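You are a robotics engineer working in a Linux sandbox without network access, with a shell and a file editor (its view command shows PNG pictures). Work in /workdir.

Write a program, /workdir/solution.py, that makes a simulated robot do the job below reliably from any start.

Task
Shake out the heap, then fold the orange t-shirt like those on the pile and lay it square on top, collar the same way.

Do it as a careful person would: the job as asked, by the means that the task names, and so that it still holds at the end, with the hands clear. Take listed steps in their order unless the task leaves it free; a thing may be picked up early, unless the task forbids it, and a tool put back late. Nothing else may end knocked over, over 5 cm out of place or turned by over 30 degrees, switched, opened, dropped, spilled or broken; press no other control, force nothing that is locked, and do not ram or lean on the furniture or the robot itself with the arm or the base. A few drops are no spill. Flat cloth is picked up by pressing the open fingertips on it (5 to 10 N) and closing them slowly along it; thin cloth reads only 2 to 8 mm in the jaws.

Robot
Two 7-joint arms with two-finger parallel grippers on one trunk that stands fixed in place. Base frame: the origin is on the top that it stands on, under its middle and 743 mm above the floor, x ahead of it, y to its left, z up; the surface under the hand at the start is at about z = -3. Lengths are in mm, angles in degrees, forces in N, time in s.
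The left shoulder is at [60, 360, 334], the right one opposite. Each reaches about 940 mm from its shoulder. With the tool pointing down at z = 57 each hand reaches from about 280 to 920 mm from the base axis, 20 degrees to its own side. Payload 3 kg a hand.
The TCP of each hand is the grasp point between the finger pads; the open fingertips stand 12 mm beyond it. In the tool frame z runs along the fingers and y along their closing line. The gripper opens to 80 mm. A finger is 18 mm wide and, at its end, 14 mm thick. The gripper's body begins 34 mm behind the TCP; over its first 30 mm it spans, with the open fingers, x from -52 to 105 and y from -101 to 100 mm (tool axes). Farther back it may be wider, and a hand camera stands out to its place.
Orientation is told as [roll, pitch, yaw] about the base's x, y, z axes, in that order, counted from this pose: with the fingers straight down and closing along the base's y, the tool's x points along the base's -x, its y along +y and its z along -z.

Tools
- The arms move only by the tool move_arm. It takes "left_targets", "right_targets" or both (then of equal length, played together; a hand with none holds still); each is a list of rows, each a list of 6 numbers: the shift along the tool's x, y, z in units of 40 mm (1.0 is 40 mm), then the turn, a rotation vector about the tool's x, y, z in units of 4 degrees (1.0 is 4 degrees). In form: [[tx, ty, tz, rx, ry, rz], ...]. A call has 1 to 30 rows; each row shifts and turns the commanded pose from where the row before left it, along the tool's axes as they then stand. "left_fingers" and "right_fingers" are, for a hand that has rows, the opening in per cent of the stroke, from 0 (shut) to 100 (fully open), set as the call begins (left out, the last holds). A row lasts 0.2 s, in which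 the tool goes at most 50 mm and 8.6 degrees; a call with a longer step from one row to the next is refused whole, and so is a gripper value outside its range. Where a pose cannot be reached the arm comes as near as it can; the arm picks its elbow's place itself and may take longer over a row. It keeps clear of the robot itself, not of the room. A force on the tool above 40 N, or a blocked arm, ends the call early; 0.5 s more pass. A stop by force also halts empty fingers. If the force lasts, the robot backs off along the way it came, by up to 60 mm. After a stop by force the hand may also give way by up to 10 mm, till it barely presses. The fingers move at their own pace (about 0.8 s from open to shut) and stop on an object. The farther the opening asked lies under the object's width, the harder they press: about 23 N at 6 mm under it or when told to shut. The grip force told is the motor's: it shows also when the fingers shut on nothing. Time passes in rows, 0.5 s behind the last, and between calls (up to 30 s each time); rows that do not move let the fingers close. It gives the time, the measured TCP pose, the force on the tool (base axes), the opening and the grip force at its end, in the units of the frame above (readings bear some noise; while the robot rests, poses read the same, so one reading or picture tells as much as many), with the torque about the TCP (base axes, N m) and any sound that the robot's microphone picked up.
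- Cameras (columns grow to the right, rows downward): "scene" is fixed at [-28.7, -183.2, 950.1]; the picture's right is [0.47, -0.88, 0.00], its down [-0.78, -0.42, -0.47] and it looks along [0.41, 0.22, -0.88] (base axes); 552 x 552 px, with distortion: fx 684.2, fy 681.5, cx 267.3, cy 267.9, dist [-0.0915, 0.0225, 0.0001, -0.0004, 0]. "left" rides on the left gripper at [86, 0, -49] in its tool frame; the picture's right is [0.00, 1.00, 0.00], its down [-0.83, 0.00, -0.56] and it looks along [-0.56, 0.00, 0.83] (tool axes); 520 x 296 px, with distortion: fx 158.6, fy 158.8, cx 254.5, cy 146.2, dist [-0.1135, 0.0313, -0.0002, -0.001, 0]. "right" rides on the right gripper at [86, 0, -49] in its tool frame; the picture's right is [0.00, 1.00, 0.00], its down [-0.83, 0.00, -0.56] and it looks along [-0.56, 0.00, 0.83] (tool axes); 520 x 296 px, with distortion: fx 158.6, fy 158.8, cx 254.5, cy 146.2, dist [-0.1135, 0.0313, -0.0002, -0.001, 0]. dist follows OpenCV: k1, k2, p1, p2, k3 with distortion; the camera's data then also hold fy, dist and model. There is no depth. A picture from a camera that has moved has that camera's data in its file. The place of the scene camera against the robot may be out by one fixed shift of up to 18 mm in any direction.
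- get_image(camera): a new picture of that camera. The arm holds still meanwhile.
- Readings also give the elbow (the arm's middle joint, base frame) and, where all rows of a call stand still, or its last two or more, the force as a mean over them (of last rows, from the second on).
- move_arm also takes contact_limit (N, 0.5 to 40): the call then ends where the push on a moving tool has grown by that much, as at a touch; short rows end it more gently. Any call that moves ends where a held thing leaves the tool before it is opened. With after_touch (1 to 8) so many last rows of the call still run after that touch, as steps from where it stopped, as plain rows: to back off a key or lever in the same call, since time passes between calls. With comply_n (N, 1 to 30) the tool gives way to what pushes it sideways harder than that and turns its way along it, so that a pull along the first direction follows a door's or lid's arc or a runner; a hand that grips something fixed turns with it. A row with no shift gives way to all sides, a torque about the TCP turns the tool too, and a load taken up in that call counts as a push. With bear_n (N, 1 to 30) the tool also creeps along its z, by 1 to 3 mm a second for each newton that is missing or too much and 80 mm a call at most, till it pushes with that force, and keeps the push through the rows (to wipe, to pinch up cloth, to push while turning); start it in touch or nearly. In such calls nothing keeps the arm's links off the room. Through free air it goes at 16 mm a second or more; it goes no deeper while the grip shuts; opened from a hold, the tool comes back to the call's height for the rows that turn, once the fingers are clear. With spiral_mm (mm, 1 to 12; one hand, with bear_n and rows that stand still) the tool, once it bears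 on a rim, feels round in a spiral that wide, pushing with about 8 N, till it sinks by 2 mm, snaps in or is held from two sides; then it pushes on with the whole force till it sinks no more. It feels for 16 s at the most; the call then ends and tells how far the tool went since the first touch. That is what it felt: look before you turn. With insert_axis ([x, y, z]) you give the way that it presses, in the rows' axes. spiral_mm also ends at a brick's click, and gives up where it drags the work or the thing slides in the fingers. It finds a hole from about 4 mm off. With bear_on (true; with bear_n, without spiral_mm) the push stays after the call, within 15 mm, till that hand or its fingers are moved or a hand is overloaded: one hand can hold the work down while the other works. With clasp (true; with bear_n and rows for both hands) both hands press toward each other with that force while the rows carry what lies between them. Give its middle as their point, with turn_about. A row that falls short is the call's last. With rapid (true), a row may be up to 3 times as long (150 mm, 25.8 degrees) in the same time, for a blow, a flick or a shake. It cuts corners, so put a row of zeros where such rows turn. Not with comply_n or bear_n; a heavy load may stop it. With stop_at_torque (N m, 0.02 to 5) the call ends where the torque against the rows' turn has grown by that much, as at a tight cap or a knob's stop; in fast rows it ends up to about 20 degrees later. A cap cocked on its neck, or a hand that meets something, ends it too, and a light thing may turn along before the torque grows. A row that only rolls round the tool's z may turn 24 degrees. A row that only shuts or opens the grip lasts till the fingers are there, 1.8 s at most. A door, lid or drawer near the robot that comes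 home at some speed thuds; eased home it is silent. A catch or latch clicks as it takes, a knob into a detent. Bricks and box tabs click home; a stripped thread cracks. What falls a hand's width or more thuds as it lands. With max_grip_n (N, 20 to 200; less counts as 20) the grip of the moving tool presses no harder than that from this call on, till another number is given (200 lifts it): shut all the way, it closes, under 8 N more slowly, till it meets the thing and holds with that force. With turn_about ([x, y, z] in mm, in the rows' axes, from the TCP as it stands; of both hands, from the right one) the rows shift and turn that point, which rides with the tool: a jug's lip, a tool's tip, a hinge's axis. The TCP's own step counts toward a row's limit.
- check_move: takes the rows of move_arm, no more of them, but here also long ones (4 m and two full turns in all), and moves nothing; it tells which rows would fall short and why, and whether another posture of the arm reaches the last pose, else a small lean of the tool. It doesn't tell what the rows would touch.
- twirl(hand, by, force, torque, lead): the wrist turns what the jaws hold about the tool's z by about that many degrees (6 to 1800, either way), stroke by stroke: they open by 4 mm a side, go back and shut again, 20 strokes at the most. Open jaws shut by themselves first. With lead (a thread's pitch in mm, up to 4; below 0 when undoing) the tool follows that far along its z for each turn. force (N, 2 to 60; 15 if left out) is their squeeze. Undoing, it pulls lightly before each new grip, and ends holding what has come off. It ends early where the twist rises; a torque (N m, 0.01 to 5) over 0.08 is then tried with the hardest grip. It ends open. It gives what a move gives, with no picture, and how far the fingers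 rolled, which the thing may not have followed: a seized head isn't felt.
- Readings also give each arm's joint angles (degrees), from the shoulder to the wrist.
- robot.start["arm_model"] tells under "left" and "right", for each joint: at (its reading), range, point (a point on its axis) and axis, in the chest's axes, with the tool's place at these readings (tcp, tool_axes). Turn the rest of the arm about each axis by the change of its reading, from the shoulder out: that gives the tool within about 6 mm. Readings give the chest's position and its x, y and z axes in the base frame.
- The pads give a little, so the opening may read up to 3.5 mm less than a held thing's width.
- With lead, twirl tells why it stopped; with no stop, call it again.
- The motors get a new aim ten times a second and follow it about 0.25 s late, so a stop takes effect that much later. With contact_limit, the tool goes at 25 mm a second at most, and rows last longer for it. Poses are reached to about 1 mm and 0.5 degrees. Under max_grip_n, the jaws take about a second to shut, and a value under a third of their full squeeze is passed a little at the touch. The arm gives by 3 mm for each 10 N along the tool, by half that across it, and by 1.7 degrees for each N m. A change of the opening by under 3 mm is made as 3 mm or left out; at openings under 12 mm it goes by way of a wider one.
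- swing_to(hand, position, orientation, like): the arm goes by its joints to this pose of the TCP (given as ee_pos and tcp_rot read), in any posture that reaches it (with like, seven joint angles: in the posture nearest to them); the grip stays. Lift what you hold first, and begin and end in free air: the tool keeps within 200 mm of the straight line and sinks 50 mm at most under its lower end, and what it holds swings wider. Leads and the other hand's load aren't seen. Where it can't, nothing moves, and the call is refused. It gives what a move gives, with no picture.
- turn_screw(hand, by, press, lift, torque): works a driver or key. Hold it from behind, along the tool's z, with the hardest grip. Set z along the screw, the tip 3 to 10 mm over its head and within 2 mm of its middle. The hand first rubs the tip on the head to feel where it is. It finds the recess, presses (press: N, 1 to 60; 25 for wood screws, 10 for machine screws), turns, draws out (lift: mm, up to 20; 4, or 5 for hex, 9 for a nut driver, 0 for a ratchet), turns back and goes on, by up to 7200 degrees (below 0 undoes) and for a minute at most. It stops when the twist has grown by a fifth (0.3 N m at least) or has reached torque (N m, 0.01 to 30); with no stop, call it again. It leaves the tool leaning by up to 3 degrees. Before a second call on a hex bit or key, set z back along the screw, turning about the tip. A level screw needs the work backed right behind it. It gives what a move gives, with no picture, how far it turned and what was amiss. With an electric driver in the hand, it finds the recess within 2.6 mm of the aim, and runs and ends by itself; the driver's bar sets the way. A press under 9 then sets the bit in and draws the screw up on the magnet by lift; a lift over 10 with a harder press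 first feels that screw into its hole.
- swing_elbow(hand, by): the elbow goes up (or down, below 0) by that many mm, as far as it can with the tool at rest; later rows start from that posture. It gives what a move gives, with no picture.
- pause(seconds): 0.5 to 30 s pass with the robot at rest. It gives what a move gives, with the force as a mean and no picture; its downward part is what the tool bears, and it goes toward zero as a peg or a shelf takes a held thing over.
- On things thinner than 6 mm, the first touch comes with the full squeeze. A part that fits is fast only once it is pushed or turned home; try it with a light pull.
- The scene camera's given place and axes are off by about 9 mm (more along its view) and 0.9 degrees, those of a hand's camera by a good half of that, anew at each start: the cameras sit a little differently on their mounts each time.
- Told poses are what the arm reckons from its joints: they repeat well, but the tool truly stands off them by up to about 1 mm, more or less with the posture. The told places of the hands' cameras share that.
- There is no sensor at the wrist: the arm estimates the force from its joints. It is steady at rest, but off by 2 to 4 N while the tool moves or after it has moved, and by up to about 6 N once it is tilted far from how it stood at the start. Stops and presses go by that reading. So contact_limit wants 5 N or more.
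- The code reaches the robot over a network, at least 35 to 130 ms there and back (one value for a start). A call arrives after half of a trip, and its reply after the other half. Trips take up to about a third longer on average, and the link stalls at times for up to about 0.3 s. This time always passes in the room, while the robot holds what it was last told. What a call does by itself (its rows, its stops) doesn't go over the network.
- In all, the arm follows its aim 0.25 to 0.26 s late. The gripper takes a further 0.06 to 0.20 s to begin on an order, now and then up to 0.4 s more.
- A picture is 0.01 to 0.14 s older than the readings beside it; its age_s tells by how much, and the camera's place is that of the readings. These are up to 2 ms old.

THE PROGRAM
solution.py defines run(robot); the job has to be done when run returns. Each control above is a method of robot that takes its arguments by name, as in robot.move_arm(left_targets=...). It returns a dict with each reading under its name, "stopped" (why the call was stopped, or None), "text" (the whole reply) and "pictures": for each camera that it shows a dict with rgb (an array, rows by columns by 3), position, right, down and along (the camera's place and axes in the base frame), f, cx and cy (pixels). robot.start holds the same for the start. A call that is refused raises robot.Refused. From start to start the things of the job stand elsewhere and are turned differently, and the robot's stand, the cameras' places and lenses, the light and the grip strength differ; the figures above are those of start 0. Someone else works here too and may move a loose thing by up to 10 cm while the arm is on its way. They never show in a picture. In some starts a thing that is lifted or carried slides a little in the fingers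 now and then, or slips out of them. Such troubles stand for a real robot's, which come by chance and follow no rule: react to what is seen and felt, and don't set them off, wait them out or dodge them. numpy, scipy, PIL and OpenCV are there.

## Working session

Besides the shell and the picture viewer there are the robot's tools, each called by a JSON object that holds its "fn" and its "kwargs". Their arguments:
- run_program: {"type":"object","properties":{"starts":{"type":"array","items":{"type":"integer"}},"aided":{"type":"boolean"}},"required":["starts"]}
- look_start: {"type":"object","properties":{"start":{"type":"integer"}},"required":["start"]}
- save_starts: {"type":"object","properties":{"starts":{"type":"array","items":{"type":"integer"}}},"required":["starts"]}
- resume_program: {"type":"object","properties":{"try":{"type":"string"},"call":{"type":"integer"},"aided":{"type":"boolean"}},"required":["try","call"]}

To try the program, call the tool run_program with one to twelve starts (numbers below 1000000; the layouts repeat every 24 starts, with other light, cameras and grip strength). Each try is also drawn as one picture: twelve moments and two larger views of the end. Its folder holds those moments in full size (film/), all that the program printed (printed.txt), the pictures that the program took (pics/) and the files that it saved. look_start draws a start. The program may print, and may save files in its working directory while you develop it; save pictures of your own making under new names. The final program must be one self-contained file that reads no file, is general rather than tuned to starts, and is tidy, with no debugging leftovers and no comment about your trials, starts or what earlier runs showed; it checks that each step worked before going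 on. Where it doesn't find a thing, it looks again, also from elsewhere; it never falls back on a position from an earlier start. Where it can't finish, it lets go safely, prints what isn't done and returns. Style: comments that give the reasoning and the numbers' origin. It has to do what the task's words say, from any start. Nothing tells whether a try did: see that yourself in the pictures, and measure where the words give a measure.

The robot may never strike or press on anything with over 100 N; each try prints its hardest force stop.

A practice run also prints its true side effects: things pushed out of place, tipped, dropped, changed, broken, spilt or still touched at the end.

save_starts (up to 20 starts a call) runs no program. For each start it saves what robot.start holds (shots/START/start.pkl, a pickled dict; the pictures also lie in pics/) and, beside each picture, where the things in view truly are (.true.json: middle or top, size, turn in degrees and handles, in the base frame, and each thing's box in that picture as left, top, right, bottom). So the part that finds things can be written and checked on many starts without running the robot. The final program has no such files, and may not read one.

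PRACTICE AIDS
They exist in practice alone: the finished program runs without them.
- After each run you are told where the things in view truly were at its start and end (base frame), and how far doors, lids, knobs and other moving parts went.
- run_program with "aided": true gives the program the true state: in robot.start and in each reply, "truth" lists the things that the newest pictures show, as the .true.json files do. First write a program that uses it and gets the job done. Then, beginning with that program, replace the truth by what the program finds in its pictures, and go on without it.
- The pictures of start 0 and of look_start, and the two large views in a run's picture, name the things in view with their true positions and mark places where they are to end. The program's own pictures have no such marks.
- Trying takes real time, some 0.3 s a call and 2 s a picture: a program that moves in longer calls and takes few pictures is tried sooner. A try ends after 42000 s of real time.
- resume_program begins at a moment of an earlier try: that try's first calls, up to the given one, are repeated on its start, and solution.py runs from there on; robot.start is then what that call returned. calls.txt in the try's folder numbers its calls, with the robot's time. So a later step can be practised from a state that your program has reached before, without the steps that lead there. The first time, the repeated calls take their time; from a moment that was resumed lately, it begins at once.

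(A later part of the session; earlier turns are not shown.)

```bash
cd /workdir && cat src/30_vision.py src/35_shirt.py
```

```text
# ---------------------------------------------------------------- pictures

# For one material, red - green rises and falls again as the light grows, because the cameras
# compress highlights. This is that curve for wood, over the green value. Measured against it,
# a material reads about the same in light and shadow, and the cloth 1.8 times the table.
WOOD_CURVE = ((15, 30, 60, 90, 120, 150, 180, 210, 235, 255), (10, 18, 26, 34, 38, 35, 30, 25, 17, 10))
CLOTH_OVER_TABLE = 1.8

# Where a true-mounted hand camera sees the open fingertips (column of the inner edge, row of
# the top edge; the mean over many mountings), and how far they are along its view.
FINGERTIP_PIXELS = np.array([[193.9, 197.05], [315.1, 197.05]])
FINGERTIP_DEPTH = 97.0


def smoothed(picture):
    return cv2.GaussianBlur(np.float32(picture["rgb"]), (0, 0), 0.7)


def undistort(picture, pixels):
    matrix = np.array([[picture["f"], 0, picture["cx"]], [0, picture["fy"], picture["cy"]], [0, 0, 1]])
    return cv2.undistortPoints(np.float64(pixels)[:, None], matrix, np.float64(picture["dist"]))[:, 0]


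class HandCamera:
    """A hand camera's mounting error, blind pixels and table colour, from its own pictures."""

    def __init__(self, pictures):
        # The hand is grey in every picture; all else is wood-coloured in at least one.
        colour = np.max([rgb[..., 0] - rgb[..., 2] for rgb in map(smoothed, pictures)], axis=0)
        tips = np.array([self._fingertip(colour, *tip) for tip in FINGERTIP_PIXELS])
        if np.abs(tips - FINGERTIP_PIXELS).max() > 24 or abs(tips[0, 1] - tips[1, 1]) > 6:
            tips = FINGERTIP_PIXELS
        # The fingertips are so near that they show the camera's shift, hardly its tilt.
        due, seen = (undistort(pictures[0], t) for t in (FINGERTIP_PIXELS, tips))
        depth = FINGERTIP_DEPTH * np.ptp(due[:, 0]) / np.ptp(seen[:, 0])
        self.shift = FINGERTIP_DEPTH * np.append(due.mean(0), 1) - depth * np.append(seen.mean(0), 1)

        blind = np.zeros(colour.shape, np.uint8)
        finger = np.array([[7, -7], [-32, -7], [-130, 95], [-25, 95], [7, 40]])
        for tip, mirror in zip(tips, (1, -1)):
            cv2.fillPoly(blind, [np.int32(tip + finger * [mirror, 1])], 1)
        body = np.flatnonzero(np.median(colour[225:, 215:295], axis=1)
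                              < 0.65 * np.median(colour[180:220, 215:295]))
        blind[225 + (body[0] if len(body) else 70) - 12:] = 1
        self.blind = blind > 0

        # The robot stands on the table, so there is table between and before its arms' feet.
        ahead = Grid((250, 0), 220, 10).xy
        self.table_colour = 1
        self.table_colour = np.nanmedian([View(p, self).on_plane("redness", ahead, 0) for p in pictures])

    @staticmethod
    def _fingertip(colour, column, row, zoom=4):
        inward = 1 if column < colour.shape[1] / 2 else -1
        left, top = int(column - 15 * inward - 40), int(row - 26)
        window = cv2.resize(colour[top:top + 70, left:left + 80], None, fx=zoom, fy=zoom)
        grey = window < np.percentile(window, [6, 60]).mean()
        rows, columns = np.nonzero(largest_part(opened(grey, 4 * zoom + 1)))
        if not len(rows):
            return np.zeros(2)
        edge = columns.max() if inward > 0 else columns.min()
        return np.array([left, top]) + (np.array([edge, rows.min()]) + 0.5) / zoom - 0.5


class View:
    """One picture of a hand camera, to be read at places in the base frame."""

    def __init__(self, picture, camera):
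        self.picture, self.camera = picture, camera
        self.axes = np.array([picture[k] for k in ("right", "down", "along")], float)
        self.position = picture["position"] + camera.shift @ self.axes
        rgb = smoothed(picture)
        rgb[camera.blind] = np.nan
        red, green, blue = np.moveaxis(rgb, -1, 0)
        redness = (red - green) / np.interp(green, *WOOD_CURVE)
        # Hue tells cloth from wood less clearly than redness does, but sheen doesn't change it.
        hue = (red - green) / np.maximum(red - blue + 12, 25) + 0.0012 * np.maximum(green, 90)
        self.layers = {
            "green": green, "redness": redness, "hue": hue,
            # 1 on cloth, 0 on the table, about -0.5 on the floor, -1.3 on grey, less on blue
            "orange": (redness / camera.table_colour - 1) / (CLOTH_OVER_TABLE - 1),
            "trust": np.interp(red, (246, 253), (1, 0.1)),      # colour is lost where red clips
        }

    def learn_wood(self, xy, z, bare):
        """Measure colours against this picture's own bare table, at each brightness."""
        bare = bare & (self.on_plane("orange", xy, z) > -0.6)
        levels = np.int32(self.on_plane("green", xy, z)[bare] / 8)
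        known = np.flatnonzero(np.bincount(levels) > 30)
        if len(known):
            wood = {name: np.interp(self.layers["green"], 8 * known + 4,
                                    ndimage.median(self.on_plane(name, xy, z)[bare], levels, known))
                    for name in ("redness", "hue")}
            # Flat cloth is 0.55 redder than wood, and 0.11 farther in hue.
            self.layers["orange"] = ((self.layers["redness"] / wood["redness"] - 1) / 0.55
                                     + np.maximum(self.layers["hue"] - wood["hue"], -0.11) / 0.11) / 2

    def on_plane(self, layer, xy, z):
        """A layer's values at these places on a level plane; NaN where they aren't seen."""
        picture = self.picture
        ray = (xy - self.position[:2]) @ self.axes[:, :2].T + (z - self.position[2]) * self.axes[:, 2]
        depth = np.maximum(ray[..., 2], 1)
        x, y = ray[..., 0] / depth, ray[..., 1] / depth
        k1, k2, p1, p2, k3 = picture["dist"]
        r2 = x * x + y * y
        bulge = 1 + r2 * (k1 + r2 * (k2 + r2 * k3))
        column = (x * bulge + 2 * p1 * x * y + p2 * (r2 + 2 * x * x)) * picture["f"] + picture["cx"]
        row = (y * bulge + p1 * (r2 + 2 * y * y) + 2 * p2 * x * y) * picture["fy"] + picture["cy"]
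        column, row = (np.float32(np.clip(v, -9, 9999)) for v in (column, row))
        return cv2.remap(np.float32(self.layers[layer]), column, row, cv2.INTER_LINEAR,
                         borderMode=cv2.BORDER_CONSTANT, borderValue=np.nan)


def fused(views, xy, z):
    """How orange these places are by all views together; NaN where none shows them."""
    orange, trust = (np.array([view.on_plane(layer, xy, z) for view in views]) for layer in ("orange", "trust"))
    weight = np.nansum(trust * np.isfinite(orange), 0)
    return np.nansum(trust * np.clip(orange, -1, 0.8), 0) / np.where(weight > 0, weight, np.nan)


def mean_seen(maps, unseen=0.0):
    """The mean of several maps over those that show each place."""
    count = np.isfinite(maps).sum(0)
    return np.where(count, np.nansum(maps, 0) / np.maximum(count, 1), unseen)


def best_match(grid, values, pattern, reach, angles):
    """The frame in which pattern(local places) agrees best with a map, and how well."""
    patch = Grid((0, 0), grid.cell * round(reach / grid.cell), grid.cell)
    found = []
    for angle in angles:
        kernel = np.float32(pattern(Frame((0, 0), angle).to_local(patch.xy)))
        score = cv2.filter2D(np.float32(values), -1, kernel, borderType=cv2.BORDER_CONSTANT)
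        best = np.unravel_index(score.argmax(), score.shape)
        found.append((Frame(grid.xy[best], angle), score[best]))
    return max(found, key=lambda match: match[1])


def depth_in_box(local, size):
    return (np.asarray(size) / 2 - np.abs(local)).min(-1)


# ---------------------------------------------------------------- table and pile

TABLE_SIZE = (1200, 800)          # measured in top-down maps


def find_table(views):
    """The table top: wood just inside its edges and something else just outside."""
    grid = Grid((250, 0), 1100, 10)
    maps = np.array([view.on_plane("orange", grid.xy, 0) for view in views])
    maps[maps < -0.95] = np.nan       # the grey robot hides what is behind it
    wood = mean_seen(np.clip(maps + 0.3, -0.25, 0.25))

    def edges(local):
        depth = depth_in_box(local, TABLE_SIZE)
        return np.clip(depth / 10, -1, 1) * (np.abs(depth) < 50) + 0.15 * (depth > 0)

    rough, _ = best_match(grid, wood, edges, 800, range(0, 180, 4))
    return best_match(grid, wood, edges, 800, rough.angle + np.arange(-3, 3.1, 0.75))[0]


# The folded shirts on the pile, in the frame of the top one (x toward the collar).
PILE_SIZE = (244, 215)
PILE_OUTLINE = box(-122, 134, -116, 116)      # with the shirt below, which lies a little askew
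PILE_HEIGHT = 40
DISC_X, DISC_RADIUS = -14, 23     # the print: a white disc over three blue bars
BARS = ((-52, 50), (-70, 37), (-88, 20))      # each bar's x and half length


def print_pattern(local):
    """Weights that add up to 0 on plain cloth and to about 1 on the print."""
    x, y = local[..., 0], local[..., 1]
    from_disc = np.hypot(x - DISC_X, y)
    disc, ring = from_disc < DISC_RADIUS - 3, (abs(from_disc - 42) < 12) & (x > DISC_X - 15)
    bars = (abs(x + 70) < 22) & (abs(y) < 36 + 0.8 * (x + 70))
    beside = (abs(x + 70) < 30) & (abs(abs(y) - 72) < 12)
    return sum(weight * part / part.sum() for weight, part in
               ((0.25, ring), (-0.25, disc), (0.25, beside), (-0.25, bars)))


def find_pile(views, table_z, grid, allowed, angles=range(0, 360, 10)):
    """The top shirt of the pile, roughly: a cloth rectangle that bears the print."""
    maps = np.array([view.on_plane("orange", grid.xy, table_z + PILE_HEIGHT) for view in views])
    for layer in maps:
        cloth = ndimage.binary_fill_holes(ndimage.binary_closing(layer > 0.45, iterations=2))
        layer[(layer < -0.6) & ~cloth] = np.nan       # grey that is not the print: the robot
    orange = np.where(allowed, mean_seen(np.clip(maps, -1, 1)), 0)

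    def pile(local):
        depth = depth_in_box(local, PILE_SIZE) - 8
        inside, outside = (depth > 0) & (depth < 35), (depth < 0) & (depth > -35)
        return inside / inside.sum() - 0.5 * outside / outside.sum() + print_pattern(local)

    return best_match(grid, orange, pile, 210, angles)


# ---------------------------------------------------------------- the shirt's outline

# The flat shirt, measured in top-down maps; x runs from the hem to the collar.
HEM, ARMPIT, CUFF_LOW, CUFF_HIGH, SHOULDER_SEAM, NECK = HALF_SHIRT = np.array(
    [[0, 175], [285, 175], [275, 225], [365, 270], [420, 160], [450, 55]], float)
SHIRT = np.vstack([HALF_SHIRT, [[435, 0]], HALF_SHIRT[::-1] * [1, -1]])
SHIRT_MIDDLE = np.array([235.0, 0])
SHIRT_EDGE = outline_points(SHIRT, 12)
_FLAT = Grid(SHIRT_MIDDLE, 400, 4)
_FLAT_DEPTH = _FLAT.depth_in(_FLAT.fill(SHIRT))


def depth_in_shirt(local):
    return _FLAT.sample(_FLAT_DEPTH, local)


def both_sides(point):
    return np.array([point, point]) * [[1, 1], [1, -1]]


class Cloth:
    """The shirt as seen from above: its mask in a map and its outline."""

    def __init__(self, grid, mask, orange):
        self.grid, self.mask, self.orange = grid, mask, orange
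        self.depth = grid.depth_in(mask)
        self.edge = outline_points(ndimage.gaussian_filter1d(grid.outline(mask), 1.5, axis=0, mode="wrap"), 6)
        self.middle = grid.xy[mask].mean(0)
        self.area = mask.sum() * grid.cell ** 2

    def inside(self, point, depth):
        """The place nearest to a point that lies so deep in the cloth."""
        places = self.grid.xy[self.depth >= min(depth, self.depth.max())]
        return places[norm(places - point).argmin()]

    def ends(self):
        """The two points of the outline that are farthest apart."""
        apart = norm(self.edge[:, None] - self.edge)
        return self.edge[list(np.unravel_index(apart.argmax(), apart.shape))]

    def tips(self):
        """Lobes and corners, the one with the narrowest neck first: it is likely a sleeve."""
        hull = self.grid.fill(cv2.convexHull(np.float32(self.edge))[:, 0])
        notch = self.grid.sample(self.grid.depth_in(hull), self.edge)
        lobes = []
        for steps in range(8, 20):
            before, after = np.roll(self.edge, steps, 0), np.roll(self.edge, -steps, 0)
            in_cloth = self.grid.sample(self.depth, (before + after) / 2) > 0
            set_off = 40 + np.minimum(np.roll(notch, steps), np.roll(notch, -steps)) - notch
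            lobes.append(in_cloth * set_off * steps / (norm(after - before) + 20))
        lobes = ndimage.gaussian_filter1d(np.max(lobes, axis=0), 1, mode="wrap")
        peaks = np.flatnonzero(lobes == ndimage.maximum_filter1d(lobes, 17, mode="wrap"))
        return self.edge[peaks[np.argsort(-lobes[peaks])]]

    def print_area(self):
        return ((self.depth > 10) & (self.orange < -0.2)).sum() * self.grid.cell ** 2


class Lie:
    """The shirt lying flat but for one straight fold, which may also miss it altogether."""

    def __init__(self, numbers):
        x, y, angle, fold_angle, self.fold_offset = self.numbers = numbers
        self.frame = Frame(np.array([x, y]) - SHIRT_MIDDLE[0] * heading(angle), angle)
        self.fold_normal = heading(fold_angle)

    def past_fold(self, local):
        return (local - SHIRT_MIDDLE) @ self.fold_normal - self.fold_offset

    def place(self, local):
        """Where these points of the flat shirt lie."""
        over = np.maximum(self.past_fold(local), 0)[..., None]
        return self.frame.to_base(local - 2 * over * self.fold_normal)

    def overlap(self, local):
        """How deep these points lie over or under the part on the fold's other side."""
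        mirrored = local - 2 * self.past_fold(local)[..., None] * self.fold_normal
        return depth_in_shirt(mirrored)

    def misses(self, cloth):
        """How far the seen outline is from this one, and this one outside the seen."""
        local = self.frame.to_local(cloth.edge[::2])
        depth = np.minimum(np.maximum(depth_in_shirt(local), self.overlap(local)), -self.past_fold(local))
        return np.concatenate([depth, np.minimum(cloth.grid.sample(cloth.depth, self.place(SHIRT_EDGE)), 0)])

    def misfit(self, cloth):
        return np.sqrt((self.misses(cloth) ** 2).sum() / len(cloth.edge[::2]))


def radii(points, centre):
    """How far a shape reaches from a centre, in 72 directions."""
    reach = np.zeros(72)
    np.maximum.at(reach, np.int32(np.round(angle_of(points - centre) / 5)) % 72, norm(points - centre))
    return reach


@functools.lru_cache
def folded_shapes():
    """Fold, middle and radii of the shirt for folds all over it."""
    points = _FLAT.xy[::2, ::2][_FLAT_DEPTH[::2, ::2] > 0]
    shapes = []
    for fold in itertools.product(range(0, 360, 10), range(0, 241, 20)):
        lying = Lie((0, 0, 0, *fold)).place(points)
        cells = np.unique(np.round(lying / 12) @ [1, 1j]).mean() * 12
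        middle = np.array([cells.real, cells.imag])
        shapes.append((fold, middle, radii(lying, middle)))
    return [np.array(column) for column in zip(*shapes)]


def fit_lie(cloth):
    """The once-folded shirt whose outline is most like the one seen."""
    folds, middles, reaches = folded_shapes()
    seen = radii(cloth.grid.xy[cloth.mask], cloth.middle)
    unlike = np.array([np.abs(reaches - np.roll(seen, -turn)).mean(1) for turn in range(72)])
    lies = []
    for turn in np.argsort(unlike.min(1))[:14]:
        shape = unlike[turn].argmin()
        guess = [*Frame(cloth.middle, 5 * turn).to_base(-middles[shape]), 5 * turn, *folds[shape]]
        lies.append(Lie(optimize.least_squares(lambda numbers: Lie(numbers).misses(cloth), guess,
                                               loss="soft_l1", f_scale=10, max_nfev=25).x))
    return min(lies, key=lambda lie: lie.misfit(cloth))


def find_cloth(views, table, table_z, pile):
    """The largest patch of cloth on the table besides the pile; None if there is none."""
    grid = Grid(table.origin, 760, 3)
    on_table = depth_in_box(table.to_local(grid.xy), TABLE_SIZE)
    corners = pile.to_base(PILE_OUTLINE)
    hidden = np.zeros(grid.shape, bool)
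    for view in views:
        eye = view.position
        beyond = eye[:2] + (corners - eye[:2]) / (1 - PILE_HEIGHT / (eye[2] - table_z))
        hidden |= grid.fill(cv2.convexHull(np.float32(np.vstack([corners, beyond])))[:, 0])

    def patch(orange, level):
        mask = largest_part(opened((orange > level) & (on_table > -50) & ~hidden, 3))
        return ndimage.binary_fill_holes(~opened(~mask, 3))

    rough = patch(fused(views, grid.xy, table_z + 4), 0.45)
    for view in views:
        view.learn_wood(grid.xy, table_z, (on_table > 20) & (grid.depth_in(rough | hidden) < -15))
    orange = fused(views, grid.xy, table_z + 4)
    mask = patch(orange, 0.45)
    return Cloth(grid, mask, orange) if mask.sum() * grid.cell ** 2 > 100 * 100 else None
```

```bash
cd /workdir && cat src/40_plan.py src/50_job.py dev/hook.py dev/e4.py dev/build.sh
```

```text
# ---------------------------------------------------------------- planning

AMPLE = 30                        # more room than this is no better
OVERHANG = 35                     # so much cloth may hang over the table's edge
FINGER_ROOM = 32                  # open fingers need flat table this far round the TCP
ROBOT_FEET = (box(-100, 135, 275, 445), box(-100, 135, -445, -275), 57 * heading(np.arange(0, 360, 30)))
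FOOT_PLATES = (box(-110, 160, 260, 460), box(-110, 160, -460, -260))      # thin: cloth may lie on them


def hold(points, z, angle, tilt=0):
    """Poses for two hands at points to the left and right of a heading, closing along it.

    The cameras point away from each other. A positive tilt points the fingertips ahead.
    """
    sides = np.array([1, -1])
    z, angle, tilt = (np.asarray(v, float)[..., None] for v in (z, angle, tilt))
    return pose(points, z, angle - 90 * sides, 0, tilt * sides)


def pinch_at(left, right):
    """A series of one hold, on the table, closing across the line between its points."""
    points = np.array([left, right], float)
    return hold(points, 12, angle_of(points[0] - points[1]) - 90)[None]


def abreast(middle, angle, span):
    return np.asarray(middle)[..., None, :] + left_of(heading(angle))[..., None, :] * [[span / 2], [-span / 2]]


def manned(holds, count=2):
    """The ways for each choice of hands that could go through a series of holds."""
    for hands in (HANDS, HANDS[::-1]):
        ways = [(hand, leaned(hand, unwound(hand, holds[..., side, :]))) for side, hand in enumerate(hands)]
        yield from map(dict, itertools.combinations(ways, count))


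def margin_parked(ways):
    """The margin of the ways, with a hand that has none parked."""
    return margin({hand: ways.get(hand, PARKED[hand][None]) for hand in HANDS})


def in_places(local, places):
    """Points or poses of a local frame in the base frame, for each [x, y, angle] of that frame."""
    places = places.reshape((-1,) + (1,) * (local.ndim - 1) + (3,))
    ahead = heading(places[..., 2])
    xy = places[..., :2] + local[..., :1] * ahead + local[..., 1:2] * left_of(ahead)
    return xy if local.shape[-1] == 2 else pose(xy, local[..., 2], local[..., 3] + places[..., 2], 0, local[..., 5])


def probes_of(outline):
    edge = outline_points(outline, 30)
    return np.vstack([outline, edge, (edge[::2] + edge.mean(0)) / 2])


class Room:
    """Where on the table cloth can lie and be pinched. A merit is the least room left, in mm."""

    def __init__(self, table, pile):
        grid = self.grid = Grid(table.origin, 790, 8)
        on_table = depth_in_box(table.to_local(grid.xy), TABLE_SIZE)
        things = grid.fill(*ROBOT_FEET, pile.to_base(PILE_OUTLINE))
        self.for_cloth = np.float32(np.minimum(on_table + OVERHANG, -grid.depth_in(things)))
        self.for_fingers = np.minimum(on_table, -grid.depth_in(things | grid.fill(*FOOT_PLATES))) - FINGER_ROOM

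    def lying(self, outline, places):
        return self.grid.sample(self.for_cloth, in_places(probes_of(outline), places)).min(-1)

    def holding(self, holds, places):
        holds = in_places(holds, places)
        return np.minimum(self.grid.sample(self.for_fingers, holds[:, 0, :, :2]).min(-1),
                          np.max([margin(ways) for ways in manned(holds)], axis=0))

    def places(self, outline, later):
        """For each heading, the best frames [x, y, angle] to lay an outline in, and their merits.

        later(places) gives the merits of what is to be done with the cloth there.
        """
        grid, angles, rooms = self.grid, np.arange(0, 360, 10), []
        for angle in angles:
            cells = np.int32(np.round(Frame((0, 0), angle).to_base(probes_of(outline)) / grid.cell))
            kernel = np.zeros((2 * abs(cells).max() + 1,) * 2, np.uint8)
            kernel[tuple(cells.T + abs(cells).max())] = 1
            rooms.append(cv2.erode(self.for_cloth, kernel, borderValue=-999))
        turn, row, column = np.nonzero(rooms > np.minimum(np.max(rooms) - 50, 0))
        dice = np.random.default_rng(0)
        fresh = dice.permutation(np.column_stack([grid.xy[row, column], angles[turn]]))[:1500]
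        places, merits = np.zeros((0, 3)), np.zeros(0)
        for spread in (20, 10, 0):
            rated = np.minimum(np.minimum(self.lying(outline, fresh), later(fresh)), AMPLE)
            places, merits = np.vstack([places, fresh]), np.append(merits, rated)
            order, sector = np.argsort(-merits), places[:, 2] % 360 // 10
            keep = np.concatenate([order[sector[order] == k][:4] for k in range(36)])
            keep = keep[merits[keep] > merits.max() - 60]
            places, merits = places[keep], merits[keep]
            fresh = dice.choice(places, 600) + spread * dice.normal(size=(600, 3)) * [1, 1, 0.3]
        return places, merits


DRAG = 40                         # hanging cloth is dragged so far as it is laid, to draw it out


def lay_plans(points, angle, middle, length, places, merits, table_z):
    """Scored ways that take the cloth up at one or two points, let it hang and lay it down.

    A place is where the hands let go and the heading on which they get there. The ways' poses
    are the pinch, five up to where the cloth hangs, where its tail touches, and three down.
    """
    start, span = points.mean(0), norm(points[0] - points[-1])
    hang = places[:, :2] - (length + DRAG) * heading(places[:, 2])
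    # It is first peeled up toward its own middle, so that it isn't dragged over anything.
    share = np.array([0, 0, 0.25, 0.5, 0.75, 1, 1, 1, 1, 1])
    xy = (start + middle) / 2 + share[:, None] * (hang - (start + middle) / 2)[:, None]
    xy[:, 0] = start
    xy[:, -3:] += np.array([0.5, 0.85, 1])[:, None] * (places[:, :2] - hang)[:, None]
    top = length + PILE_HEIGHT + 25
    z = table_z + np.array([15, 0.55 * top, 0.8 * top, 0.95 * top, top, top,
                            *np.interp((0, 0.5, 0.85, 1), (0, 1), (length + 15, 28))])
    plans = []
    for turn in ((places[:, 2] - angle) % 360 - extra for extra in (0, 360)):
        angles = angle + share * turn[:, None]
        for ways in manned(hold(abreast(xy, angles, span), z, angles), len(points)):
            at_pinch = margin_parked({hand: way[0, :1] for hand, way in ways.items()})
            if at_pinch > -20:
                reach = margin_parked({hand: way[:, 1:] for hand, way in ways.items()})
                scores = np.minimum(merits, 2 * reach) + min(at_pinch, 15) - abs(turn) / 20
                plans += [(scores[k], {hand: way[k] for hand, way in ways.items()})
                          for k in np.argsort(-scores)[:3] if reach[k] > -15]
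    return plans


# The folds, in the frame of the flat shirt: each side in over the back, then the hem up to
# the collar. The creases bulge by a few millimetres, which gives the pile's size.
FOLD_WIDTH = PILE_SIZE[1] - 10
FOLD_X = NECK[0] - (PILE_SIZE[0] - 12)
SIDE_GRIPS = np.array([HEM + [20, -15], (CUFF_LOW + 2 * CUFF_HIGH) / 3 - [0, 18]])
SLIDES = (0, 50, 100, 150)


def fold_holds(points, crease, angle, table_z, slide=0, count=7):
    """Holds that take two points over a crease through a given place, toward a heading.

    With a slide, they first draw the whole shirt that far the other way.
    """
    ahead = heading(angle)
    points = points[np.argsort(-points @ left_of(ahead))]
    radius = (crease - points) @ ahead
    swung = np.linspace(0, 1, count)
    xy = points + ((1 - np.cos(np.pi * swung))[:, None] * radius - slide)[..., None] * ahead
    holds = hold(xy, table_z + 24 + 6 * swung, angle)
    # The arc is flatter than a circle, so that the flap stays slack and doesn't lift the rest.
    holds[..., 2] += 0.7 * np.sin(np.pi * swung)[:, None] * radius
    return np.vstack([hold(points, table_z + 15, angle)[None], holds])


def folding_merits(room, places):
    """For a flat shirt at these places, the merits of folding it by (first side, slide)."""
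    merits = {}
    for side, slide in itertools.product((1, -1), SLIDES):
        slid = places + np.column_stack([side * slide * left_of(heading(places[:, 2])), 0 * places[:, 2]])
        first, second = (fold_holds(SIDE_GRIPS * [1, s], (0, s * FOLD_WIDTH / 2), -90 * s, 0, by, 2)
                         for s, by in ((side, slide), (-side, 0)))
        merits[side, slide] = np.min([
            room.holding(first, places), room.holding(second[1:], slid),
            room.lying(np.minimum(SHIRT, [999, FOLD_WIDTH / 2 + 40]) * [1, side], slid),
            room.holding(fold_holds(both_sides([15, 78]), (FOLD_X, 0), 0, 0, 0, 2)[1:], slid)], axis=0) - slide / 25
    return merits


# ---------------------------------------------------------------- the job

SURVEY = ((430, 250, 450, 34), (350, 180, 450, 60), (540, 330, 400, 15))      # x, |y|, z, pitch
PRESS = 7                         # on flat cloth, as the task advises
SHOULDER_GRIP = SHOULDER_SEAM - [14, 20]


class Job:
    def __init__(self, robot):
        self.robot, self.arms = robot, Arms(robot)
        self.table_z = -3.0
        self.cameras = self.table = self.pile = None

    # -------- looking

    def picture(self, hand):
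        return self.robot.get_image(camera=hand)["pictures"][hand]

    def survey(self):
        """Look all round for the table and the pile, and give the shirt's rough place."""
        pictures = {hand: [] for hand in HANDS}
        for x, y, z, pitch in SURVEY:
            self.arms.travel({hand: pose((x, y * SIDE[hand]), z, 0, pitch) for hand in HANDS}, STROKE)
            self.arms.stay(HANDS)
            for hand in HANDS:
                pictures[hand].append(self.picture(hand))
        self.cameras = {hand: HandCamera(pictures[hand]) for hand in HANDS}
        views = [View(picture, self.cameras[hand]) for hand in HANDS for picture in pictures[hand]]
        self.table = find_table(views)
        grid = Grid(self.table.origin, 760, 6)
        on_table = depth_in_box(self.table.to_local(grid.xy), TABLE_SIZE) > -20
        self.pile, _ = find_pile(views, self.table_z, grid, on_table)
        return find_cloth(views[:2], self.table, self.table_z, self.pile)

    def look(self, place):
        """See the shirt with both hands side by side above it."""
        for share in np.linspace(1, 0, 11):
            x, y = (400, 0) + share * (np.asarray(place) + (65, 0) - (400, 0))
            goals = {hand: pose((x, y + 140 * SIDE[hand]), 430, 0, 20)[None] for hand in HANDS}
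            if margin(goals) > 20:
                break
        self.arms.travel(goals, STROKE)
        self.arms.stay(HANDS)
        self.views = [View(self.picture(hand), self.cameras[hand]) for hand in HANDS]
        return find_cloth(self.views, self.table, self.table_z, self.pile)

    # -------- handling cloth

    def pinch(self, ways, opening, thickness):
        """Press the open fingers on the cloth at the ways' first poses and close them."""
        arms, floor = self.arms, self.table_z + FINGERTIP

        def above(height):
            return {hand: raised(way[0], floor + height - way[0, 2]) for hand, way in ways.items()}

        arms.travel({**PARKED, **above(thickness + 70)}, opening)
        arms.follow(above(thickness + 8), GENTLE)
        arms.press(arms.touch(above(-6)), PRESS)
        arms.stay(ways, 0)
        self.check_grip(ways)

    def check_grip(self, hands):
        for hand in hands:
            if self.arms.opening(hand) < EMPTY_JAWS:
                raise Trouble(f"the {hand} hand holds no cloth")

    def release(self, ways, ahead, opening):
        """Let go, stepping ahead so that the rear finger doesn't push the cloth back, and rise."""
        step = np.append(opening / 2 * ahead, [0, 0, 0, 0])
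        self.arms.follow({hand: [way[-1] + step, raised(way[-1] + step, 8), raised(way[-1] + step, 65)]
                          for hand, way in ways.items()}, (55, 25, CALM), opening)

    def stretch(self, ways, most):
        """Draw the hands apart till the cloth between them is taut; gives the ways so widened."""
        arms = self.arms
        apart = {hand: unit((ways[hand] - ways[OTHER[hand]]) * [1, 1, 0, 0, 0, 0]) for hand in HANDS}
        for gain in range(8, most, 8):
            arms.follow({hand: ways[hand][0] + gain * apart[hand][0] for hand in HANDS})
            tension = -np.mean([arms.force(hand) @ apart[hand][0, :3] for hand in HANDS])
            if tension > 2.8:
                break
        return {hand: ways[hand] + (gain - 6) * apart[hand] for hand in HANDS}

    def shake_and_lay(self, ways, opening, thickness, slack=0):
        arms = self.arms
        self.pinch(ways, opening, thickness)
        arms.follow({hand: [raised(way[0], 40), *way[1:6]] for hand, way in ways.items()}, (CALM, *[BRISK] * 5))
        self.check_grip(ways)
        ways = {hand: way[5:] for hand, way in ways.items()}
        if len(ways) == 2:
            ways = self.stretch(ways, slack)
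        ahead = unit(np.mean([way[-1, :2] - way[0, :2] for way in ways.values()], axis=0))
        flick = np.append(50 * ahead, [-30, 0, 0, 0])
        arms.follow({hand: [way[0] + k * flick for k in (1, 0, 1, 0, 1, 0, 0, 0)] for hand, way in ways.items()},
                    2 * BRISK, rapid=True)
        self.check_grip(ways)
        arms.follow({hand: way[1:] for hand, way in ways.items()}, (CALM, BRISK, BRISK, CALM))
        self.check_grip(ways)
        self.release(ways, ahead, 40)
        return self.look(np.mean([0.4 * way[0, :2] + 0.6 * way[-1, :2] for way in ways.values()], axis=0))

    # -------- shaking out

    def lay(self, cloth, choices, length, places):
        """The ways for the first choice of (points, closing angles) that the hands can lay."""
        for points, angles in choices:
            ways, score = best_lay(np.array(points), angles, cloth.middle, length, *places, self.table_z)
            if score > -100:
                return ways
        raise Trouble("no way to take the shirt up there")

    def lay_by_tip(self, cloth, tips):
        """Hung from one point, the shirt is drawn into a strip whose far end is a corner."""
        both_ends = [hold(np.array([[[-15, 0], [-500, y]]]), [15], [-90]) for y in (-70, 70)]
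        places = places_for(box(-550, 20, -100, 100), both_ends, self.table, self.pile)
        choices = [([cloth.inside(tip, 16)], angle_of(tip - cloth.middle) + np.array(turns))
                   for tip in [*tips, cloth.middle + 1] for turns in ([90], [45, 135], [0])]
        places = [v[:300] for v in places]
        return self.shake_and_lay(self.lay(cloth, choices, 530, places), 60, 20)

    def lay_by_ends(self, cloth):
        """Drawn taut between two corners, the shirt hangs flat but for one fold."""
        points = np.array([cloth.inside(end, 14) for end in cloth.ends()])
        half = norm(points[0] - points[1]) / 2 + 20
        outline = np.array([[10, half], [-150, half], [-310, 150], [-310, -150], [-150, -half], [10, -half]])
        shoulders = [hold(np.array([[[-140, 215], [-295, 0]]]), [15], [-36]),
                     hold(np.array([[[-295, 0], [-140, -215]]]), [15], [36])]
        places = [v[:300] for v in places_for(outline, shoulders, self.table, self.pile)]
        plans = [best_lay(pair, [angle_of(pair[0] - pair[1]) - 90], cloth.middle, 310, *places, self.table_z)
                 for pair in (points, points[::-1])]
        ways, score = max(plans, key=lambda plan: plan[1])
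        if score < -100:
            raise Trouble("no way to take the shirt up there")
        return self.shake_and_lay(ways, 50, 12, 65)

    def lay_by_shoulders(self, cloth, lie, faces):
        points = np.array([cloth.inside(point, 14) for point in lie.place(both_sides(SHOULDER_GRIP))])
        places, merits = places_for(SHIRT, nominal_folds(), self.table, self.pile)
        places[:, :2] += SHOULDER_GRIP[0] * heading(places[:, 2])
        plans = [best_lay(points[::face], [angle_of(points[0] - points[1]) - 90 * face], cloth.middle,
                          SHOULDER_GRIP[0], places, merits, self.table_z) for face in faces]
        ways, score = max(plans, key=lambda plan: plan[1])
        if score < -100:
            raise Trouble("no way to take the shirt up there")
        return self.shake_and_lay(ways, 44, 6, 20)

    # -------- folding

    def fold(self, points, crease, angle, opening):
        ways = roomiest(manned(fold_holds(points, crease, angle, self.table_z)))
        self.pinch(ways, opening, 8)
        self.arms.follow({hand: way[1:] for hand, way in ways.items()}, CALM)
        self.check_grip(ways)
        self.release(ways, heading(angle), 30)



# ======== dev only
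import os, pickle, time, traceback
_T0=time.time(); _LOG=open('log.txt','w',buffering=1); _N=[0]; _TRUTH={}
def log(*a): print(f'[{time.time()-_T0:.0f}s]',*a,file=_LOG)
def startno(): return int(os.getcwd().split('start')[-1].split('_')[0])
np.set_printoptions(precision=1,suppress=True,linewidth=200)
_play=Arms.play
def _play2(self,rows,opening=None,**o):
    try: return _play(self,rows,opening,**o)
    finally:
        r=self.reading
        who=[f.name for f in traceback.extract_stack()[:-1] if 'follow' not in f.name][-2:]
        log(f"t={r['t']}",'>'.join(who[:2]),len(next(iter(rows.values()))),opening,{k:v for k,v in o.items() if k!='rapid'} or '',(r['stopped'] or '')[:90],*[f"{h[0]}:{np.round(self.pose(h),1).tolist()} F{r[h+'_contact_force']} w{r[h+'_gripper_width']}" for h in rows])
Arms.play=_play2
_follow=Arms.follow
def _follow2(self,ways,*a,**k):
    try: return _follow(self,ways,*a,**k)
    except Trouble as e:
        log('FAIL',e,{h:np.array(w,ndmin=2)[-1] for h,w in ways.items()},self.reading['text'].replace('\n',' | ')); raise
Arms.follow=_follow2
def _picture(self,hand):
    r=self.robot.get_image(camera=hand)
    for t in r.get('truth') or []: _TRUTH['shirt' if t['name']=='orange t-shirt' else 'pile' if t['centre'][2]>15 else 'low']=t
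    return r['pictures'][hand]
Job.picture=_picture
_look=Job.look
def _look2(self,*a,**k):
    _TRUTH.pop('shirt',None)
    c=_look(self,*a,**k); dump(self); return c
def dump(self):
    _N[0]+=1
    pickle.dump(dict(views=[(v.picture,vars(v.camera)) for v in self.views],cams={h:vars(c) for h,c in self.cameras.items()},table=(self.table.origin,self.table.angle),pile=(self.pile.origin,self.pile.angle),z=self.table_z,truth=dict(_TRUTH),t=self.arms.reading['t']),open(f'look{_N[0]:02d}.pkl','wb'))
    t=_TRUTH.get('shirt')
    log('LOOK',_N[0],t and (t['own_corners'],t['neck'],t['lies_open'],t['top_z']))
Job.look=_look2
def state():
    t=_TRUTH.get('shirt'); return t and t['lies_open']
def run(robot):
    job=Job(robot); v=startno()//24
    try:
        cloth=job.look(job.survey().middle)
        cloth=job.lay_by_tip(cloth,cloth.tips()[:2])
        for k in range(1):
            e=cloth.ends(); L=norm(e[0]-e[1]); log('strip',L,cloth.area)
            if L>480: break
            cloth=job.lay_by_tip(cloth,cloth.tips()[:2])
        cloth=job.lay_by_ends(cloth)
        for k in range(3):
            lie=fit_lie(cloth); log('LIE',lie.numbers,lie.misfit(cloth),cloth.area,cloth.print_area())
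            if cloth.area>155000 or k==2: break
            cloth=job.lay_by_shoulders(cloth,lie,(1,-1))
        print(state())
        if cloth.area>150000:
            f=lie.frame; w=(26,34,44)[v%3]
            side = np.array([HEM + [20, -15], (CUFF_LOW + 2 * CUFF_HIGH) / 3 - [0, 15]])
            for s in (1,-1):
                pts=np.array([cloth.inside(p,w/2-6) for p in f.to_base(side*[1,s])])
                job.fold(pts,f.to_base((0,s*FOLD_WIDTH/2)),f.angle-90*s,w)
                cloth=job.look(cloth.middle)
            pts=np.array([cloth.inside(p,w/2-6) for p in f.to_base(both_sides([5,78]))])
            job.fold(pts,f.to_base((FOLD_X,0)),f.angle,w)
            cloth=job.look(cloth.middle)
    except Exception as e:
        log(traceback.format_exc()); print(repr(e))
#!/bin/bash
# build.sh [devhook.py]: joins the parts into solution.py
cd /workdir; cat src/[0-9]*.py > dev/sol.py; cat dev/sol.py "$@" > solution.py; python3 -m py_compile solution.py
```

View /workdir/start0/pics/000_scene.png

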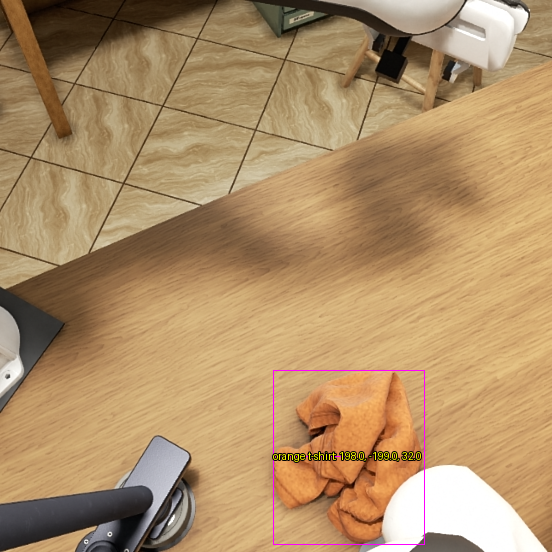

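```bash
cd /workdir && ls runs view | head -120; cat dev/show.py dev/fake.py dev/t5.py dev/ed.py; cat dev/e5.py
```

```text
runs:
002_start1
004_start2
005_start2
005_start26
005_start50
006_start0
006_start1
006_start10
006_start11
006_start2
006_start3
006_start4
006_start5
006_start6
006_start7
006_start8
006_start9
007_start12
007_start13
007_start14
007_start15
007_start16
007_start17
007_start18
007_start19
007_start20
007_start21
007_start22
007_start23
008_start0
008_start11
008_start12
008_start16
008_start17
008_start2
008_start21
008_start22
008_start5
008_start9
009_start2
009_start22
009_start29
009_start35
009_start41
009_start45
009_start5
009_start50
009_start65
009_start66
010_start122
010_start2
010_start26
010_start50
010_start74
010_start98

view:
a.jpg
b.jpg
mos.jpg
sheet0.jpg
sheet1.jpg
sheet2.jpg
sheet3.jpg
# show.py out cols size dir[:looks]... : top-down maps of saved looks with mask, fit and truth
import sys,pickle,glob,os; sys.path.insert(0,'/workdir/dev')
from sol import *
from tile import tile
def loadlook(f):
    d=pickle.load(open(f,'rb')); V=[]
    for p,c in d['views']:
        cam=HandCamera.__new__(HandCamera); cam.__dict__.update(c); V.append(View(p,cam))
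    d['V']=V; d['table']=Frame(*d['table']); d['pile']=Frame(*d['pile']); return d
def rgbmap(v,xy,z):
    o=[]
    for k in range(3):
        l=np.float32(v.picture['rgb'][...,k]); l[v.camera.blind]=np.nan; v.layers['t']=l; o.append(v.on_plane('t',xy,z))
    return np.stack(o,-1)
def topdown(d,g,z=None):
    V=sorted(d['V'],key=lambda v:norm(v.position[:2]-g.xy.mean((0,1))))
    im=None
    for v in V:
        m=rgbmap(v,g.xy,d['z']+4 if z is None else z); im=m if im is None else np.where(np.isnan(im),m,im)
    return np.ascontiguousarray(np.nan_to_num(im).astype(np.uint8)[...,::-1])
def draw(f,size=300,fit=True,reach=400):
    d=loadlook(f); c=find_cloth(d['V'],d['table'],d['z'],d['pile'])
    g=Grid(c.middle if c else (400,0),reach,2*reach/size); im=topdown(d,g); txt=''
    def pl(p,col): cv2.polylines(im,[np.int32(g.index(p)[:,::-1]*16)],True,col,1,cv2.LINE_AA,4)
    if c and fit:
        for p in c.edge[::2]: cv2.circle(im,tuple(np.int32(g.index(p)[::-1].round()).tolist()),0,(0,0,0),-1)
        if c.area>80000:
            lie=fit_lie(c); pl(lie.place(SHIRT_EDGE),(255,255,0)); txt=' m%.0f'%lie.misfit(c)
        txt+=' a%.0f p%.1f'%(c.area/1000,c.print_area()/1000)
    t=d['truth'].get('shirt')
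    if t:
        for p,col in zip(t['own_corners']+[t['neck']],[(255,0,0),(255,0,0),(0,255,0),(0,255,0),(255,0,255)]): cv2.circle(im,tuple(np.int32(g.index(p[:2])[::-1].round()).tolist()),2,col,-1)
    return im[::-1,::-1],f.split('start')[-1].replace('/look',':')[:-4]+txt
if __name__=='__main__':
    fs=[]
    for a in sys.argv[4:]:
        dd,_,ks=a.partition(':'); al=sorted(glob.glob(dd+'/look*.pkl'))
        fs+=eval('al[%s]'%ks) if ':' in ks else [al[int(k)-(int(k)>0)] for k in ks.split(',')] if ks else al
    r=[draw(f,int(sys.argv[3]),not os.environ.get('NOFIT'),int(os.environ.get('REACH',400))) for f in fs]
    tile([x[0] for x in r],int(sys.argv[2]),sys.argv[1],[x[1] for x in r])
# kinematic stand-in for the robot, to catch errors offline
import sys,pickle,numpy as np
from scipy.spatial.transform import Rotation as Rot
sys.path.insert(0,'/workdir/dev')
from geo import *
class Fake:
    class Refused(Exception): pass
    def __init__(s,n):
        s.start=pickle.load(open(f'/workdir/shots/{n}/start.pkl','rb')); s.r=dict(s.start); P=survey(n)
        s.pics={'left':[P[i] for i in (0,2,4)],'right':[P[i] for i in (1,3,5)]}; s.k={'left':0,'right':0}
    def get_image(s,camera):
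        k=s.k[camera]; s.k[camera]+=1
        return {'pictures':{camera:s.pics[camera][k if k<3 else 0]}}
    def move_arm(s,**a):
        r=s.r=dict(s.r); D=np.diag([-1.,1,-1]); lim=3 if a.get('rapid') else 1
        for h in('left','right'):
            if h+'_targets' not in a: continue
            p=np.array(r[h+'_ee_pos']); R=Rot.from_euler('xyz',r[h+'_tcp_rot'],degrees=True).as_matrix()@D
            for row in np.array(a[h+'_targets'],float):
                if np.linalg.norm(row[:3])*40>50*lim or np.linalg.norm(row[3:])*4>8.6*lim: raise s.Refused(str(row))
                p=p+R@row[:3]*40; R=R@Rot.from_rotvec(row[3:]*4,degrees=True).as_matrix()
            n=len(a[h+'_targets'])
            r[h+'_ee_pos']=p.round(1).tolist(); r[h+'_tcp_rot']=Rot.from_matrix(R@D).as_euler('xyz',degrees=True).tolist()
            r[h+'_contact_force']=[0,0,7*(p[2]<12)]
            if h+'_fingers' in a: r[h+'_gripper_width']=max(4,a[h+'_fingers']*.8)
        r['t']=round(r['t']+n*.2+.6,1)
        return r
if __name__=='__main__':
    import os,time
    for n in sys.argv[1:]:
        os.makedirs(f'/tmp/f_start{n}',exist_ok=True); os.chdir(f'/tmp/f_start{n}')
        g={}; exec(compile(open('/workdir/solution.py').read(),'/workdir/solution.py','exec'),g); t=time.time(); print(n,end=' '); g['run'](Fake(int(n)%24)); print(round(time.time()-t,1))
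import sys,time,pickle; sys.path.insert(0,'dev')
from sol import *
from tile import tile
L=pickle.load(open('dev/lay.pkl','rb')); ims=[]
for s,(to,ta,po,pa) in L.items():
    t0=time.time(); tb,pile=Frame(to,ta),Frame(po,pa)
    R=Room(tb,pile); P,M=R.places(SHIRT,lambda p:np.max(list(folding_merits(R,p).values()),0))
    fm=folding_merits(R,P[M.argmax()][None]); o=max(fm,key=fm.get)
    row=''.join('%4d'%(M[abs(wrap(P[:,2]-a))<=10].max()) if (abs(wrap(P[:,2]-a))<=10).any() else '   .' for a in range(0,360,30))
    print('%2d'%s,'%5d'%len(P),row,o,round(time.time()-t0,1))
    g=Grid((200,0),800,6.5); im=np.zeros(g.shape+(3,),np.uint8)
    def pl(p,c): cv2.polylines(im,[np.int32(g.index(p)[:,::-1])],True,c)
    pl(tb.to_base(box(-600,600,-400,400)),(255,255,255)); pl(pile.to_base(box(-122,122,-107,107)),(0,160,255))
    for f in ROBOT_FEET: pl(f,(160,160,160))
    b=P[M.argmax()]; pl(Frame(b[:2],b[2]).to_base(SHIRT),(0,255,0))
    ims.append(im[::-1,::-1])
tile(ims,6,'view/a.jpg',list(range(24)))
def sub(f,a,b):
    s=open(f).read(); assert a in s,(f,a); open(f,'w').write(s.replace(a,b))
def between(f,a,b,new):
    s=open(f).read(); i=s.index(a); j=s.index(b,i) if b else len(s); open(f,'w').write(s[:i]+new+s[j:])
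B,A,V,S,P,J=['/workdir/src/'+n+'.py' for n in ('10_base','20_arms','30_vision','35_shirt','40_plan','50_job')]
def run(robot):
    a=Arms(robot); v=startno()//24; rng=np.random.default_rng(v); out=[]
    if v==0:
        for k in range(36):
            mode=k%6; hands=HANDS if mode!=1 else ('right',)
            g={h:pose(np.array([(450,110),(480,-420)][h=='right'])+rng.uniform(-30,30,2),60,-90*SIDE[h]+rng.uniform(-20,20)) for h in hands}
            a.travel(g,50); a.follow({h:raised(p,-35) for h,p in g.items()},GENTLE,max_grip_n=200)
            st='touch'
            try:
                free=a.touch({h:raised(p,-57) for h,p in g.items()})
                z0=[a.pose(h)[2] for h in hands]
                st='press'
                if mode in(0,1,3): a.press(free,7)
                if mode==4: a.play({h:[[0,0,-.5/40,0,0,0]] for h in hands})
                if mode==5: a.play({h:[[0,0,.3/40,0,0,0]]*3 for h in hands})
                st='close'; f0=[a.force(h)[2] for h in hands]
                a.play({h:[[0]*6] for h in hands},0,**({'max_grip_n':20} if mode==3 else {}))
                out.append((mode,'ok')); log('RES',mode,'ok',z0,f0,[a.pose(h)[2] for h in hands])
            except Trouble as e:
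                out.append((mode,st+str(e).split('limit at')[-1][:4])); log('RES',mode,st,e)
                if int(str(e).split('limit at')[-1][:4].strip(' N'))>85: break
            a.follow(g,CALM)
        print(sorted(out))
    else:
        a.travel(PARKED); t0=time.time()
        while time.time()-t0<240:
            h=HANDS[rng.integers(2)]
            if v<4:
                p=pose((rng.uniform(-350,500),rng.uniform(-450,450)),rng.choice([12,12,60]),rng.uniform(-180,180),rng.choice([0,0,20,-15]))
                G={h:unwound(h,p)[0]}
            else:
                c=np.array([rng.uniform(200,600),rng.uniform(-300,300)]); an=rng.uniform(-180,180)
                G={k:w[0] for k,w in list(manned(hold(abreast(c,an,rng.choice([150,300,370]))[None],[12],[an])))[rng.integers(2)].items()}
            m=margin_parked({k:p[None] for k,p in G.items()})
            if not -45<m<45: continue
            W={k:np.vstack([swing(k,a.pose(k),raised(p,100),8),raised(p,50),p]) for k,p in G.items()}
            try: r=robot.check_move(**{k+'_targets':a.rows(k,w) for k,w in W.items()})
            except robot.Refused as e: log(e); continue
            out.append((W,r['text']))
        pickle.dump(out,open('cal.pkl','wb')); print(len(out))
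```

```bash
cd /workdir && ls runs/009_start2 runs/009_start2/film | head -50; python3 - <<'E'
import pickle,glob
f=sorted(glob.glob('runs/009_start2/look*.pkl'))[-1]
d=pickle.load(open(f,'rb'));print(d['truth'])
E
python3 dev/show.py view/a.jpg 6 260 runs/009_start2 runs/009_start22 runs/009_start29 runs/009_start35 runs/009_start41 runs/009_start45 runs/009_start5 runs/009_start50 runs/009_start65 runs/009_start66
```

```text
runs/009_start2:
calls.txt
film
film.png
log.txt
look01.pkl
look02.pkl
look03.pkl
look04.pkl
look05.pkl
pics
printed.txt
solution.py

runs/009_start2/film:
00_0s.png
01_12s.png
02_24s.png
03_37s.png
04_49s.png
05_61s.png
06_81s.png
07_92s.png
08_103s.png
09_115s.png
10_133s.png
11_146s.png
{'pile': {'name': 'folded orange t-shirt', 'centre': [445.0, 353.0, 25.0], 'size': [215.0, 244.0, 21.0], 'yaw': 122.0, 'tilt': 0, 'foot_top_z': [14.0, 35.0]}, 'low': {'name': 'folded orange t-shirt', 'centre': [433.0, 347.0, 4.0], 'size': [215.0, 244.0, 21.0], 'yaw': 119.0, 'tilt': 0, 'foot_top_z': [-8.0, 16.0]}, 'shirt': {'name': 'orange t-shirt', 'centre': [535.0, -60.0, -1.0], 'corners': [[574.0, -281.0, -4.0], [661.0, 102.0, 8.0], [445.0, 128.0, 4.0], [382.0, -209.0, -3.0]], 'top_z': 20.0, 'own_corners': [[382.0, -209.0, -3.0], [445.0, 128.0, 4.0], [549.0, 190.0, 2.0], [473.0, -306.0, -5.0]], 'lies_open': 0.55, 'neck': [432.0, -49.0, -5.0]}}
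```

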